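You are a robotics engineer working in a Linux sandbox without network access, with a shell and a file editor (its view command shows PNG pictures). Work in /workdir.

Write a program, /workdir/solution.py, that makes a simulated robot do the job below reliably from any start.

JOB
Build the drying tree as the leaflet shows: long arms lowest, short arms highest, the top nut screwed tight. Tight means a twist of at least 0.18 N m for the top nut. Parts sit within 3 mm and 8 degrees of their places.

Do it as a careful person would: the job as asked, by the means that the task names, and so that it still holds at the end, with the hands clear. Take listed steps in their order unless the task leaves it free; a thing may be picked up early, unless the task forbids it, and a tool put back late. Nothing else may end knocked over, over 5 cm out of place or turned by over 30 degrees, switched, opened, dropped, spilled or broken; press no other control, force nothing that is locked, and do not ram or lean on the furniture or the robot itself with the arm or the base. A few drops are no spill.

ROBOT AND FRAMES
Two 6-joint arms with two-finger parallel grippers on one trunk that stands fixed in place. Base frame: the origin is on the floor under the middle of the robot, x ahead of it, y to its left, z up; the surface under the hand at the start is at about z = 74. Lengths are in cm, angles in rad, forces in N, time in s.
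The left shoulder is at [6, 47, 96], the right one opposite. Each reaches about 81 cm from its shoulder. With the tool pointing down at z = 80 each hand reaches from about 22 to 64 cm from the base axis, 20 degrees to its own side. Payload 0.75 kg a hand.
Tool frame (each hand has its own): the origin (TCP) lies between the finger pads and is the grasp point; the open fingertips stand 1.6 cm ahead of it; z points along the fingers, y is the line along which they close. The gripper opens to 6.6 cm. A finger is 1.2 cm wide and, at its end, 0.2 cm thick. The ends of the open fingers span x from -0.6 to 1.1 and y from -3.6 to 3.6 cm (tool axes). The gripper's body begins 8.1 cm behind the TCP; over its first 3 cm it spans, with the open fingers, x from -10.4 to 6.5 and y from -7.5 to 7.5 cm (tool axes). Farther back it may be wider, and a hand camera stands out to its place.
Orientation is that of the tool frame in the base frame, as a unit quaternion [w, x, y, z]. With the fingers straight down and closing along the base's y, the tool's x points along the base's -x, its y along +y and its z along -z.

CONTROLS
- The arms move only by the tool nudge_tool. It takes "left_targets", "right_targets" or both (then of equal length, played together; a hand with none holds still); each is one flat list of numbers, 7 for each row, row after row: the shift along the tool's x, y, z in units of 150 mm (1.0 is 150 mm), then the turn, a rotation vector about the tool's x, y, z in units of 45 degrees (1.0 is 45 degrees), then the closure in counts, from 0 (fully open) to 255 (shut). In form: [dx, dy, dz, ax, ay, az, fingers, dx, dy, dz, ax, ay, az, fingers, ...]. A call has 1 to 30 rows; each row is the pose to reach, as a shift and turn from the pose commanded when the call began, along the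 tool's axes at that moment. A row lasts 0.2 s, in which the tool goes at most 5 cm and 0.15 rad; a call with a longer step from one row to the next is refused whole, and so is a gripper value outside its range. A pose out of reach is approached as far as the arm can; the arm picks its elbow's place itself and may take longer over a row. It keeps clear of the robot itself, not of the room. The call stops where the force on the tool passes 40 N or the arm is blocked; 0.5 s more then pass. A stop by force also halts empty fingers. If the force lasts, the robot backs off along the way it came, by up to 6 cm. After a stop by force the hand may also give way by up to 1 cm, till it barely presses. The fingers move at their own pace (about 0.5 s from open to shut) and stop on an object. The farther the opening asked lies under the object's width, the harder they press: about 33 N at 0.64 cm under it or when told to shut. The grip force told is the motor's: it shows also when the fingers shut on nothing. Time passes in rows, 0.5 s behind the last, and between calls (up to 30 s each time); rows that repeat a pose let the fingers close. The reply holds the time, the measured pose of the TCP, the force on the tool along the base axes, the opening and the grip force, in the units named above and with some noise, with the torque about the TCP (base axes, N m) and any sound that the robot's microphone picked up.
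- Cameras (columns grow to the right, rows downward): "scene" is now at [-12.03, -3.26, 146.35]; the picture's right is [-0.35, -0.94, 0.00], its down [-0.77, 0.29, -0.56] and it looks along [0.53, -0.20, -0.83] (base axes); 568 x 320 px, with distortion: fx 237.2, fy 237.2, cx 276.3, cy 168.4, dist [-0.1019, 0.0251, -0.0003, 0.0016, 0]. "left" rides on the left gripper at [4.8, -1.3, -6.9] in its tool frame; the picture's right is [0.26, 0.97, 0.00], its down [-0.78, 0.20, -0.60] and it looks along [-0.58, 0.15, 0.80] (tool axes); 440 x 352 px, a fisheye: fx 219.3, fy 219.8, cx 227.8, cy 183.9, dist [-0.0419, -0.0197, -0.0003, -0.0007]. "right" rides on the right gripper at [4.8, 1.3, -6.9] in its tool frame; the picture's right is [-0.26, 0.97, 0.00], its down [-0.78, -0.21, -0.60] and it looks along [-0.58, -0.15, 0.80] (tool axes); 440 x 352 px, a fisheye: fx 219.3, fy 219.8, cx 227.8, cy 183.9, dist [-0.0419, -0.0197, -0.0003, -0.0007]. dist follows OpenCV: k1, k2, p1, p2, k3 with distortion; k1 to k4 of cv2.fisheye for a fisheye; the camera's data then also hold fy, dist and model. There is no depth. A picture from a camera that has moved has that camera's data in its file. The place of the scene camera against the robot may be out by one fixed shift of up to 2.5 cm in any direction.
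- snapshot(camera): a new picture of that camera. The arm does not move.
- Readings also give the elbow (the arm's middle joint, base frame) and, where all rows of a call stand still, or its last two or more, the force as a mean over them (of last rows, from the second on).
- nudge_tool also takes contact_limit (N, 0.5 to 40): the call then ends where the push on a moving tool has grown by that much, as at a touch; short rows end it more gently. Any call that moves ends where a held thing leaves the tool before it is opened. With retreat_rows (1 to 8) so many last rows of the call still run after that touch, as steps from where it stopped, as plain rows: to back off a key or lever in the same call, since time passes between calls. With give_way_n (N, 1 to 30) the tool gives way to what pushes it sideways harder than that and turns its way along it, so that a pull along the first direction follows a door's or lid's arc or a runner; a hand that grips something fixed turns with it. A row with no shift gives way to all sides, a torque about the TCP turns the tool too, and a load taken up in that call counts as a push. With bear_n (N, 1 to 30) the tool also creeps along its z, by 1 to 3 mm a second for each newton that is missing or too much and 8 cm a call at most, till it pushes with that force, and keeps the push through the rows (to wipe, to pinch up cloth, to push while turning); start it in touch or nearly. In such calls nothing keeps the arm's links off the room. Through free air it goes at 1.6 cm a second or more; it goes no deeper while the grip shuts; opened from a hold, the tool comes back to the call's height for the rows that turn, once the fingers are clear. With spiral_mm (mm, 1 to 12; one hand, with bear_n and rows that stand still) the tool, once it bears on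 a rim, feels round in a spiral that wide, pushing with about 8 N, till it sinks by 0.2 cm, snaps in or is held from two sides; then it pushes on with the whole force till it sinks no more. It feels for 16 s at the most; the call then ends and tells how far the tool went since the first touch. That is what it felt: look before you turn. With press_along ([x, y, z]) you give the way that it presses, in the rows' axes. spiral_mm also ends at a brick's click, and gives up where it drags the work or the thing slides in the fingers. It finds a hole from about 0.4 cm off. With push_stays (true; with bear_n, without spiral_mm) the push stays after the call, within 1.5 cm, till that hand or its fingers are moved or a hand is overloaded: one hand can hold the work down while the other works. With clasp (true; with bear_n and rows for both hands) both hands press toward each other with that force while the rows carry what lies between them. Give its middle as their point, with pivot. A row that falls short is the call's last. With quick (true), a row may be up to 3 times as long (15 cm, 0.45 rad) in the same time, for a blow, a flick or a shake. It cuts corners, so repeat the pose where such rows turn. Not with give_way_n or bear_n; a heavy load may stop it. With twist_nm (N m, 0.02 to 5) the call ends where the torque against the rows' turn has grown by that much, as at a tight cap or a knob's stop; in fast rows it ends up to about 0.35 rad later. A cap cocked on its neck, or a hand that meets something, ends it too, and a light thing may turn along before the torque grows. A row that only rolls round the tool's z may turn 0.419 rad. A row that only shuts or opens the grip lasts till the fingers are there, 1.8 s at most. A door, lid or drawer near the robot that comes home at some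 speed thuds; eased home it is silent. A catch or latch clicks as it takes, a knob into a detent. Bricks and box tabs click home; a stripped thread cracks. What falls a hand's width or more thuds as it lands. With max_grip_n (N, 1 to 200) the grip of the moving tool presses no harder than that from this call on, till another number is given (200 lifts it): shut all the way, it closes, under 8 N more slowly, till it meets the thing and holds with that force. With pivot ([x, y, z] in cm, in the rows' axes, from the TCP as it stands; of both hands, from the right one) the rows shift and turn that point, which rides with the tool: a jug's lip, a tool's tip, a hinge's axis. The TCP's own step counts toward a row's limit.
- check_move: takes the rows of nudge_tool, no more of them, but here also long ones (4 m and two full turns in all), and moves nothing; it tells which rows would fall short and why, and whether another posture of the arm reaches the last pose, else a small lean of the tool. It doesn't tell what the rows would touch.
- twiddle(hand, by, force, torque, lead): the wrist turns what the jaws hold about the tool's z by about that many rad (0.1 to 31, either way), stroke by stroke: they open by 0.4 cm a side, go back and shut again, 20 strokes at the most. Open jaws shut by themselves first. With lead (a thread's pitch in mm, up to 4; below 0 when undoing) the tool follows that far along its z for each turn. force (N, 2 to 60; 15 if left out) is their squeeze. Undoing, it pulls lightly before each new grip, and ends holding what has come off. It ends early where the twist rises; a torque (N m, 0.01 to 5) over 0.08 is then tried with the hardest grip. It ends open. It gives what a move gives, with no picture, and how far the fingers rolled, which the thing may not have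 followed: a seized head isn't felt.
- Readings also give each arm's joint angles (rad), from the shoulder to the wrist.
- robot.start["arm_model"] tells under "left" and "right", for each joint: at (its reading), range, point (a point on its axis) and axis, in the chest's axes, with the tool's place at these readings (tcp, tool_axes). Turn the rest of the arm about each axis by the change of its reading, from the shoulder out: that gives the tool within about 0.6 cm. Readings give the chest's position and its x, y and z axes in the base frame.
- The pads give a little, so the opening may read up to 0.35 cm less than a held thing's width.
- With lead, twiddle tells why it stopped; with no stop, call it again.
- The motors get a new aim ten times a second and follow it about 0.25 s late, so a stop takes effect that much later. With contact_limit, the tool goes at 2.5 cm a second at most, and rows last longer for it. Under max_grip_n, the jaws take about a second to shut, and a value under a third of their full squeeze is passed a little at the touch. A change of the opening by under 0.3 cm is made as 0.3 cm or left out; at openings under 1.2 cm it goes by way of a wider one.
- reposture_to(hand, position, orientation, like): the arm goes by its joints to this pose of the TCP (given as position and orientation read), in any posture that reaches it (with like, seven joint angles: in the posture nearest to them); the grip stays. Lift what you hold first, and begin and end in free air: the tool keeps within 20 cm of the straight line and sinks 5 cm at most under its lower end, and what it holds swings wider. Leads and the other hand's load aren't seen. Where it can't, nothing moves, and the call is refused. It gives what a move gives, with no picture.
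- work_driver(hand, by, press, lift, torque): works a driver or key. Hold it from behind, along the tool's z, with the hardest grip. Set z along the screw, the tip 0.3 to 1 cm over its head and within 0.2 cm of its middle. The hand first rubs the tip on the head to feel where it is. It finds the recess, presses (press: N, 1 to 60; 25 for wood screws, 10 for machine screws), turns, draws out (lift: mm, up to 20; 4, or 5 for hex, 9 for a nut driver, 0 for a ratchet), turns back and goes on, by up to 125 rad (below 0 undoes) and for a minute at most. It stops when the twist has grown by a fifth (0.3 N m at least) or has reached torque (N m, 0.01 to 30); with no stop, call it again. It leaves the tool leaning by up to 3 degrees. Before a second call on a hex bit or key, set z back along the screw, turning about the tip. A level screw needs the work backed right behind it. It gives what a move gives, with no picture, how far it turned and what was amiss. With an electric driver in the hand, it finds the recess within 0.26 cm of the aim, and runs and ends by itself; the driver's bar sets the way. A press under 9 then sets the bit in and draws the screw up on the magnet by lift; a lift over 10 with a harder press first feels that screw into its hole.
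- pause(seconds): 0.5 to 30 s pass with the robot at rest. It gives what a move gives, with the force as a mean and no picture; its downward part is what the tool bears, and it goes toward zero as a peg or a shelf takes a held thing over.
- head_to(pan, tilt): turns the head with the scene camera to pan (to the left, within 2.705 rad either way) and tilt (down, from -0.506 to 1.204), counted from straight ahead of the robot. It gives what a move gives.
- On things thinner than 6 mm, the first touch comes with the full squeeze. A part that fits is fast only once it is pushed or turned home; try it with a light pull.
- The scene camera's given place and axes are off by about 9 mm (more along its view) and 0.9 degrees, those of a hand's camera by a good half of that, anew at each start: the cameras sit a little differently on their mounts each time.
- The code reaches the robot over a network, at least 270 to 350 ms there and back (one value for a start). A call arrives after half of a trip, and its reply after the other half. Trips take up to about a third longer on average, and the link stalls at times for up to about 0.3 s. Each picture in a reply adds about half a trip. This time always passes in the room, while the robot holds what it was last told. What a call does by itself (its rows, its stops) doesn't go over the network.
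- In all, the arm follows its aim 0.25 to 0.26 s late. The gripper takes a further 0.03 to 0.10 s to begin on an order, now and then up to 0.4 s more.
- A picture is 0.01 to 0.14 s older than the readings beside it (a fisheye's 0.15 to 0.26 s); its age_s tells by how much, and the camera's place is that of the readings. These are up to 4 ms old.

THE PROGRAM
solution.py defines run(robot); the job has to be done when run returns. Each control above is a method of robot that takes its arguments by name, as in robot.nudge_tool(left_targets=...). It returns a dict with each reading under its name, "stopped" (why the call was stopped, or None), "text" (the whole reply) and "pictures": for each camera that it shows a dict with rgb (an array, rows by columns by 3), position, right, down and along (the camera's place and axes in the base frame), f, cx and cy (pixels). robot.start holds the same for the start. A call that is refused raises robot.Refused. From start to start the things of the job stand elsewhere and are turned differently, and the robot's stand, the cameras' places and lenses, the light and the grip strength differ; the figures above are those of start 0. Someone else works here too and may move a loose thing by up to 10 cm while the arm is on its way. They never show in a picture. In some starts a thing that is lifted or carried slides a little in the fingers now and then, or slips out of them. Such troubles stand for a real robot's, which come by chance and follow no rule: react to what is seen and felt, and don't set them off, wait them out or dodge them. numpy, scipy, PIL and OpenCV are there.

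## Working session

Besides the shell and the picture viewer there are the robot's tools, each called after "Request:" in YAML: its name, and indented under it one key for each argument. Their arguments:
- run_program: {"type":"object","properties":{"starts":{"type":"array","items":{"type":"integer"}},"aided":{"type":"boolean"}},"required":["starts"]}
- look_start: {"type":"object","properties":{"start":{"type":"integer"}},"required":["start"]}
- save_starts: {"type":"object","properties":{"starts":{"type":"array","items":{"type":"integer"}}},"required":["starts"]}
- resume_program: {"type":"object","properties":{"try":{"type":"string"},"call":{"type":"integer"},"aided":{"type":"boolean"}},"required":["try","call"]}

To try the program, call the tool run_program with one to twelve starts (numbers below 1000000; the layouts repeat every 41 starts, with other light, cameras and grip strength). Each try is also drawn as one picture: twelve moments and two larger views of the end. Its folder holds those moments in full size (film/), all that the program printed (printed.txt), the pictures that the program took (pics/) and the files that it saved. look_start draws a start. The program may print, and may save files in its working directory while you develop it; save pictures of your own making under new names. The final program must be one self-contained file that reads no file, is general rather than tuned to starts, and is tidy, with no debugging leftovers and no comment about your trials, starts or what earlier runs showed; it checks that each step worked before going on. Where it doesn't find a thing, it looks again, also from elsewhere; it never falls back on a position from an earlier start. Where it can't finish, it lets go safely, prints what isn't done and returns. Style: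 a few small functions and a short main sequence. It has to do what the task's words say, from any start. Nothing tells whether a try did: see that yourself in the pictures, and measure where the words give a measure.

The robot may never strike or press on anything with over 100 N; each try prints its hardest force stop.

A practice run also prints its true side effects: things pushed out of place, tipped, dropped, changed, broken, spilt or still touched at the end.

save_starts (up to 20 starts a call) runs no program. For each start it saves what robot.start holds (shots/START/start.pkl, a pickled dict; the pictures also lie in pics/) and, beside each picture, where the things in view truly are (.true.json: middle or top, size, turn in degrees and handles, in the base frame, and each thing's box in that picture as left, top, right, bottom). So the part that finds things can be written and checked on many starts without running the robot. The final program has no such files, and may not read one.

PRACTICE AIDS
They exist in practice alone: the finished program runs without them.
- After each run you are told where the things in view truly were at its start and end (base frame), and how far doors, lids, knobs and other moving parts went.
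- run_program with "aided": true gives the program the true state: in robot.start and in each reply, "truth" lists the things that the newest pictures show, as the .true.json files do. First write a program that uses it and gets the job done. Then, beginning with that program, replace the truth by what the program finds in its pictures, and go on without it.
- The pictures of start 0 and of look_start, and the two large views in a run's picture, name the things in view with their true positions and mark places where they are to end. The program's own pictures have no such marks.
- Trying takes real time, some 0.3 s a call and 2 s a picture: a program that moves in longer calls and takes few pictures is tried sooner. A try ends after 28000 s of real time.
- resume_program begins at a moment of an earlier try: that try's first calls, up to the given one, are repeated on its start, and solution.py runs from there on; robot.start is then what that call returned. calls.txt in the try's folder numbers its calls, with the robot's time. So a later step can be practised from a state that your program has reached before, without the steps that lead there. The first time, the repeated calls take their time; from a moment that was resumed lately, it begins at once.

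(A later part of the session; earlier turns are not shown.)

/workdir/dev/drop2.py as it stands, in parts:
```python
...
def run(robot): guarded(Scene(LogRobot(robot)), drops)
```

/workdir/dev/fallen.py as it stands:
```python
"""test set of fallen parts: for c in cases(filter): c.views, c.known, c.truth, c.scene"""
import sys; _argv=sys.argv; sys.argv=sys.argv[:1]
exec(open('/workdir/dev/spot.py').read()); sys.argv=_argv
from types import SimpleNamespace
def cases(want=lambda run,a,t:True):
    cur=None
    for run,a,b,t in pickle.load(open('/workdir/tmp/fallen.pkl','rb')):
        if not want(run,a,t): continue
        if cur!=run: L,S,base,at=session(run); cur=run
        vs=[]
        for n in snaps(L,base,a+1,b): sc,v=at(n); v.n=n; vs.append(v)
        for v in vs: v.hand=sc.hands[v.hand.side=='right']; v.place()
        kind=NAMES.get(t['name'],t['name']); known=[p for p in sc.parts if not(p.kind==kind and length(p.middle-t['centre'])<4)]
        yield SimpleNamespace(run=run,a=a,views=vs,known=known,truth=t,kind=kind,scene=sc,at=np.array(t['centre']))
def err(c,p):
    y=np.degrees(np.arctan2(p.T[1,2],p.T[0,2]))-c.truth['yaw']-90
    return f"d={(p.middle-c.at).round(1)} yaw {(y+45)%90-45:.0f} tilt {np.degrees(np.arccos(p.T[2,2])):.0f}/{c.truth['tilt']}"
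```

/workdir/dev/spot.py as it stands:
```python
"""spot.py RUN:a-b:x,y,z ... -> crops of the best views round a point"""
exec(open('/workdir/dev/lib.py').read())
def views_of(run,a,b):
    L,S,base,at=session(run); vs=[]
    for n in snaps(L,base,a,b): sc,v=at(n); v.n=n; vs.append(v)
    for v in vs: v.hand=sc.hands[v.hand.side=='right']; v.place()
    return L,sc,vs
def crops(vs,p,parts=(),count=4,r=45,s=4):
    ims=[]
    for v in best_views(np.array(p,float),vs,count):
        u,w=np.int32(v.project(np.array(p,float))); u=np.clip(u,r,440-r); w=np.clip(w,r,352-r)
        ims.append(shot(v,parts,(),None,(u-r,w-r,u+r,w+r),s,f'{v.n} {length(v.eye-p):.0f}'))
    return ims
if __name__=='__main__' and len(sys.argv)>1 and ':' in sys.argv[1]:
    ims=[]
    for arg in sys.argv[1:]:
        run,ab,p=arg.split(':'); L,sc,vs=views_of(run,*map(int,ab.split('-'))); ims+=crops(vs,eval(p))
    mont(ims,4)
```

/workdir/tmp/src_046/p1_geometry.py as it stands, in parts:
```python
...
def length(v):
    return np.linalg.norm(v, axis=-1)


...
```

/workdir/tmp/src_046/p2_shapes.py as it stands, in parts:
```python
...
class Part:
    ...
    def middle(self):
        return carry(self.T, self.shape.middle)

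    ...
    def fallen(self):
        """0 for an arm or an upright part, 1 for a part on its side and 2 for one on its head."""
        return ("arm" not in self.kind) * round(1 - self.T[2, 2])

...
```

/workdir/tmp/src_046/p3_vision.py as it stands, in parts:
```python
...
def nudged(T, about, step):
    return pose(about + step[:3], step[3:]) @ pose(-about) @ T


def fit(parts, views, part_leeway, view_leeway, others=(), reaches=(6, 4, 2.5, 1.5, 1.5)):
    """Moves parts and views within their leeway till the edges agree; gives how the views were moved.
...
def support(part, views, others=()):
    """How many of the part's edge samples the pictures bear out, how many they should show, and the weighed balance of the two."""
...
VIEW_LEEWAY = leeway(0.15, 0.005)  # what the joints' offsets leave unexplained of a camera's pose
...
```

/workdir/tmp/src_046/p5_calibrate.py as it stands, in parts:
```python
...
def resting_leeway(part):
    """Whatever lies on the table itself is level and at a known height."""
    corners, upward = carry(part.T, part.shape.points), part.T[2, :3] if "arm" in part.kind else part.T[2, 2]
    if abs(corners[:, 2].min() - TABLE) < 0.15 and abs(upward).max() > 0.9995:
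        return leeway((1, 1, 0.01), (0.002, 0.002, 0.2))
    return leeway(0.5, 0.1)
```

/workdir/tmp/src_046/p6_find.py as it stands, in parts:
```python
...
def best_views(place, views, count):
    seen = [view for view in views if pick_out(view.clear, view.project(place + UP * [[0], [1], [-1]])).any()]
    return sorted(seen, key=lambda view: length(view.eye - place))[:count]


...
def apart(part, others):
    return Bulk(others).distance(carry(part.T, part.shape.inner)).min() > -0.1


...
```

View /workdir/tmp/a.png

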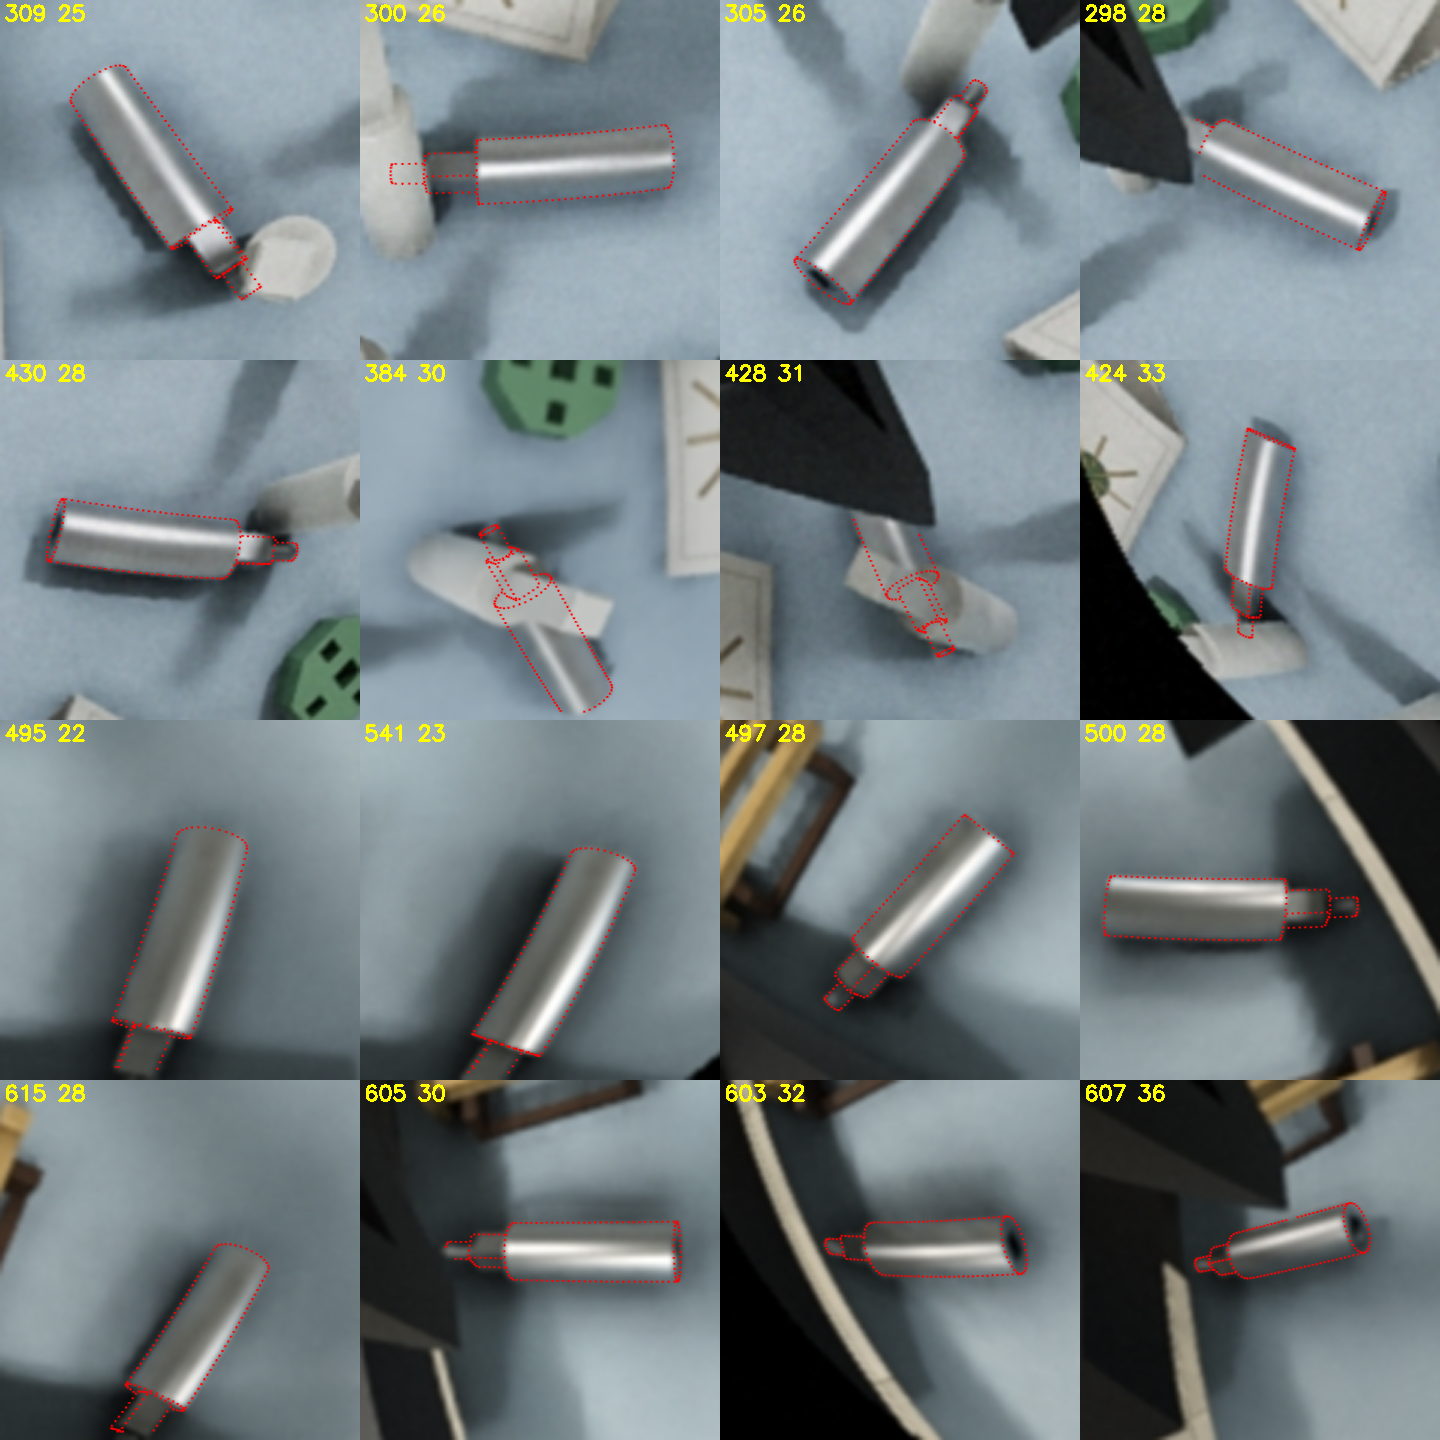

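```bash
cd /workdir && cat > tmp/q8.py <<'E'
exec(open('/workdir/dev/fallen.py').read())
def likeliest(guesses, views, known, reaches=(6, 3)):
    def merit(guess, reaches, view_leeway):
        its_views = [copy(view) for view in views]
        fit([guess], its_views, [resting_leeway(guess)], view_leeway, known, reaches)
        good, seen, _ = support(guess, its_views, known)
        guess.share = good / max(seen, 150)
        return good - 0.45 * seen
    views = best_views(guesses[0].middle, views, 8)
    guesses = sorted(guesses, key=lambda guess: -merit(guess, reaches, []))[:3]
    return max(guesses, key=lambda guess: merit(guess, (3, 2, 1.5), [VIEW_LEEWAY / 3] * len(views)))
def shaken(part, views, known):
    chance=np.random.default_rng(0); log=[part.share]
    for least in (0.2, 0.3, 0.35):
        if least < part.share < 0.62:
            jolts = chance.normal(0, (0.7, 0.7, 0.3, 0.15, 0.15, 0.15), (40, 6)); jolts[::2,2:5]=0; jolts[0]=0
            part = likeliest([Part(part.kind, nudged(part.T, part.middle, jolt)) for jolt in jolts], views, known, (4, 2)); log.append(part.share)
    part.log=np.array(log); return part
seen=Counter(); k=int(sys.argv[1])
def want(run,a,t):
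    key=run,t['name'],round(t['centre'][0]); seen[key]+=1
    return (run in('047_start14','036_start19','036_start20','036_start22','047_start7'))==k and seen[key]<=(5 if t['name'][0]=='t' else 2)
for c in cases(want):
    t=time.process_time(); kinds=[c.kind]
    P=[shaken(likeliest(gs,c.views,c.known),c.views,c.known) for st in (upright,toppled) for gs in st(kinds,c.views,c.known,c.scene.free)]
    P.sort(key=lambda p:-p.share); near=[p for p in P if length(p.middle-c.at)<5]; far=[p for p in P if p not in near and apart(p,c.known)]
    print(c.run[4:],c.a,len(c.views),c.kind,*([near[0].log,err(c,near[0]),apart(near[0],c.known)] if near else ['NO SEED']),'| false',*([far[0].log,far[0].middle.round()] if far else []),f'{time.process_time()-t:.0f}s',flush=True)
E
(timeout 560 python3 tmp/q8.py 0 > tmp/o0 2>&1 & timeout 560 python3 tmp/q8.py 1 > tmp/o1 2>&1; wait); cat tmp/o0 tmp/o1
```

```text
start23 182 26 post [0.76] d=[ 0.2 -0.2 -0.3] yaw -0 tilt 90/90 True | false [0.66] [ 76. -41.  75.] 145s
start23 182 26 post [0.66] d=[ 0.3 -0.3 -0.2] yaw -0 tilt 89/90 True | false [0.76] [ 56. -33.  75.] 145s
start24 175 26 post [0.85] d=[-0.6  0.  -0.2] yaw -2 tilt 87/87 True | false [0.48 0.76] [ 75. -20.  75.] 117s
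start24 175 26 post [0.48 0.76] d=[-0.5  0.1 -0.4] yaw 1 tilt 91/90 True | false [0.85] [55. -9. 75.] 119s
start19 179 26 post [0.7] d=[-0.   0.2 -0.5] yaw -1 tilt 89/90 True | false [0.79] [ 44. -51.  75.] 82s
start19 179 26 post [0.79] d=[-0.2 -0.1 -0.2] yaw 0 tilt 90/90 True | false [0.7] [ 64. -31.  75.] 82s
start20 183 26 post [0.73] d=[-0.2 -0.1 -0.4] yaw -1 tilt 89/90 True | false [0.65] [ 49. -36.  75.] 110s
start20 183 26 post [0.65] d=[-0.1 -0.3 -0.3] yaw 0 tilt 90/90 True | false [0.73] [ 45. -25.  75.] 109s
start22 181 26 post [0.83] d=[ 0.3  0.6 -0.1] yaw 0 tilt 90/90 True | false [0.82] [56. -9. 75.] 84s
```

```bash
cd /workdir && python3 - <<'E'
s=open('tmp/q8.py').read()
s=s.replace("P=[shaken(likeliest(gs,c.views,c.known),c.views,c.known) for","P=[likeliest(gs,c.views,c.known) for")
s=s.replace("    P.sort(key=lambda p:-p.share); near","    t1=time.process_time()-t; P=sorted(P,key=lambda p:-p.share); rank=[i for i,p in enumerate(P) if length(p.middle-c.at)<5]; P=[shaken(p,c.views,c.known) for p in P[:4]]\n    P.sort(key=lambda p:-p.share); near")
s=s.replace("f'{time.process_time()-t:.0f}s'","rank,f'{t1:.0f}/{time.process_time()-t:.0f}s'")
s=s.replace("(run in('047_start14','036_start19','036_start20','036_start22','047_start7'))==k and","run[:3]=='047' and (run in('047_start14','047_start7'))==k and").replace("else 2)","else 1+(t['name']=='hub'))")
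open('tmp/q8.py','w').write(s)
E
export OMP_NUM_THREADS=1 OPENBLAS_NUM_THREADS=1; (timeout 570 python3 tmp/q8.py 0 > tmp/o0 2>&1 & timeout 570 python3 tmp/q8.py 1 > tmp/o1 2>&1; wait); cat tmp/o0 tmp/o1
```

```text
start13 345 10 top post [0.72] d=[ 0.1  0.2 -0. ] yaw 0 tilt 90/90 True | false [0.38 0.4  0.41 0.41] [ 23. -22.  76.] [0, 17] 21/32s
start16 251 10 top post [0.46 0.71] d=[ 0.2 -0.2 -0.2] yaw -0 tilt 90/90 True | false [0.39 0.42 0.43 0.43] [35. 12. 75.] [0, 13, 14] 20/39s
start16 282 26 top post [0.78] d=[ 0.  -0.2 -0.1] yaw -0 tilt 90/90 True | false [0.36 0.49 0.55 0.57] [16. 50. 74.] [0, 1] 30/42s
start16 530 10 post [0.82] d=[ 0.1 -0.2 -0.1] yaw -0 tilt 90/90 True | false [0.36 0.41 0.43 0.4 ] [37. 13. 75.] [0, 1, 16] 21/36s
start16 596 26 post [0.78] d=[ 0.1 -0.3 -0.2] yaw -0 tilt 90/90 True | false [0.52 0.52 0.56 0.6 ] [ 15. -52.  74.] [0, 12] 31/57s
start26 1065 10 post [0.91] d=[ 0.7 -0.9  0.1] yaw -1 tilt 90/90 True | false [0.64] [ 24. -34.  75.] [0] 20/27s
start3 393 10 post [0.79] d=[ 1.   0.3 -0.1] yaw 1 tilt 90/90 True | false [0.49 0.53 0.49 0.49] [54. -4. 75.] [0] 25/43s
start3 393 10 top post [0.71] d=[ 0.9  0.4 -0.1] yaw 0 tilt 90/90 True | false [0.67] [ 56. -29.  75.] [0] 25/32s
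start3 490 31 top post [0.34 0.57 0.57 0.58] d=[ 1.   0.1 -0.2] yaw 0 tilt 90/90 True | false [0.27 0.28] [24. -9. 75.] [0, 16] 31/47s
start3 568 26 top post NO SEED | false [0.44 0.48 0.5  0.49] [ 19. -58.  75.] [5, 18, 19] 30/56s
start3 627 26 top post [0.39 0.51 0.53 0.53] d=[ 1.   0.1 -0.3] yaw 1 tilt 89/90 True | false [0.48 0.44 0.54 0.44] [ 18. -44.  75.] [1, 19] 28/53s
start3 686 26 top post [0.32 0.49 0.51 0.53] d=[ 0.9 -0.  -0.1] yaw 1 tilt 89/90 True | false [0.32 0.33 0.32] [ 30. -18.  76.] [0, 13] 29/49s
start14 281 8 top post NO SEED | false [0.35 0.57 0.56 0.57] [ 32. -32.  76.] [4, 18, 20] 20/36s
start14 310 26 top post [0.52 0.68] d=[ 0.3  0.4 -0.1] yaw 1 tilt 89/90 True | false [0.34 0.38 0.43 0.42] [65. 63. 80.] [0, 9, 12] 28/55s
start14 372 26 top post [0.45 0.61 0.66] d=[ 0.2  0.4 -0. ] yaw 1 tilt 90/90 True | false [0.46 0.49 0.54 0.55] [ 18. -55.  75.] [1, 2, 6, 10] 29/59s
start14 436 26 top post [0.5  0.63] d=[0.1 0.5 0. ] yaw 2 tilt 88/90 True | false [0.31 0.36 0.49 0.5 ] [64. 75. 79.] [0, 9, 10, 14] 31/57s
start14 500 26 top post [0.43 0.44 0.66] d=[0.2 0.4 0.1] yaw 1 tilt 89/90 True | false [0.37 0.4  0.41 0.41] [ 24. -24.  75.] [0, 5, 10, 17] 31/56s
start14 823 10 post [0.5  0.61 0.84] d=[0.3 0.2 0. ] yaw -11 tilt 78/78 True | false [0.36 0.39 0.43 0.44] [67.  3. 75.] [0, 4, 7, 9, 14, 19] 25/53s
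start14 999 10 hub [0.26 0.46 0.83] d=[-0.1  0.3  0. ] yaw -23 tilt 25/24 True | false [0, 1] 7/21s
start14 1026 26 hub [0.46 0.45 0.72] d=[ 0.   0.1 -0.4] yaw -24 tilt 24/24 True | false [0, 1] 7/23s
start7 473 10 post [0.85] d=[ 0.1 -0.6  0. ] yaw -1 tilt 90/90 True | false [0.47 0.6  0.6  0.61] [ 16. -25.  75.] [0, 13] 21/32s
start7 557 10 hub [0.75] d=[-0.  -0.4 -0. ] yaw 13 tilt 0/180 True | false [0, 1] 7/14s
```

```bash
cd /workdir && wc -l src/*.py && cat tmp/q8.py && cat dev/fallen.py
```

```text
   135 src/p1_geometry.py
   140 src/p2_shapes.py
   250 src/p3_vision.py
   191 src/p4_hand.py
    90 src/p5_calibrate.py
   232 src/p6_find.py
   307 src/p7_scene.py
   109 src/p8a_grips.py
   342 src/p8b_handling.py
   293 src/p8c_planning.py
   103 src/p9_main.py
  2192 total
exec(open('/workdir/dev/fallen.py').read())
def likeliest(guesses, views, known, reaches=(6, 3)):
    def merit(guess, reaches, view_leeway):
        its_views = [copy(view) for view in views]
        fit([guess], its_views, [resting_leeway(guess)], view_leeway, known, reaches)
        good, seen, _ = support(guess, its_views, known)
        guess.share = good / max(seen, 150)
        return good - 0.45 * seen
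    views = best_views(guesses[0].middle, views, 8)
    guesses = sorted(guesses, key=lambda guess: -merit(guess, reaches, []))[:3]
    return max(guesses, key=lambda guess: merit(guess, (3, 2, 1.5), [VIEW_LEEWAY / 3] * len(views)))
def shaken(part, views, known):
    chance=np.random.default_rng(0); log=[part.share]
    for least in (0.2, 0.3, 0.35):
        if least < part.share < 0.62:
            jolts = chance.normal(0, (0.7, 0.7, 0.3, 0.15, 0.15, 0.15), (40, 6)); jolts[::2,2:5]=0; jolts[0]=0
            part = likeliest([Part(part.kind, nudged(part.T, part.middle, jolt)) for jolt in jolts], views, known, (4, 2)); log.append(part.share)
    part.log=np.array(log); return part
seen=Counter(); k=int(sys.argv[1])
def want(run,a,t):
    key=run,t['name'],round(t['centre'][0]); seen[key]+=1
    return run[:3]=='047' and (run in('047_start14','047_start7'))==k and seen[key]<=(5 if t['name'][0]=='t' else 1+(t['name']=='hub'))
for c in cases(want):
    t=time.process_time(); kinds=[c.kind]
    P=[likeliest(gs,c.views,c.known) for st in (upright,toppled) for gs in st(kinds,c.views,c.known,c.scene.free)]
    t1=time.process_time()-t; P=sorted(P,key=lambda p:-p.share); rank=[i for i,p in enumerate(P) if length(p.middle-c.at)<5]; P=[shaken(p,c.views,c.known) for p in P[:4]]
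    P.sort(key=lambda p:-p.share); near=[p for p in P if length(p.middle-c.at)<5]; far=[p for p in P if p not in near and apart(p,c.known)]
    print(c.run[4:],c.a,len(c.views),c.kind,*([near[0].log,err(c,near[0]),apart(near[0],c.known)] if near else ['NO SEED']),'| false',*([far[0].log,far[0].middle.round()] if far else []),rank,f'{t1:.0f}/{time.process_time()-t:.0f}s',flush=True)
"""test set of fallen parts: for c in cases(filter): c.views, c.known, c.truth, c.scene"""
import sys; _argv=sys.argv; sys.argv=sys.argv[:1]
exec(open('/workdir/dev/spot.py').read()); sys.argv=_argv
from types import SimpleNamespace
def cases(want=lambda run,a,t:True):
    cur=None
    for run,a,b,t in pickle.load(open('/workdir/tmp/fallen.pkl','rb')):
        if not want(run,a,t): continue
        if cur!=run: L,S,base,at=session(run); cur=run
        vs=[]
        for n in snaps(L,base,a+1,b): sc,v=at(n); v.n=n; vs.append(v)
        for v in vs: v.hand=sc.hands[v.hand.side=='right']; v.place()
        kind=NAMES.get(t['name'],t['name']); known=[p for p in sc.parts if not(p.kind==kind and length(p.middle-t['centre'])<4)]
        yield SimpleNamespace(run=run,a=a,views=vs,known=known,truth=t,kind=kind,scene=sc,at=np.array(t['centre']))
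def err(c,p):
    y=np.degrees(np.arctan2(p.T[1,2],p.T[0,2]))-c.truth['yaw']-90
    return f"d={(p.middle-c.at).round(1)} yaw {(y+45)%90-45:.0f} tilt {np.degrees(np.arccos(p.T[2,2])):.0f}/{c.truth['tilt']}"
```

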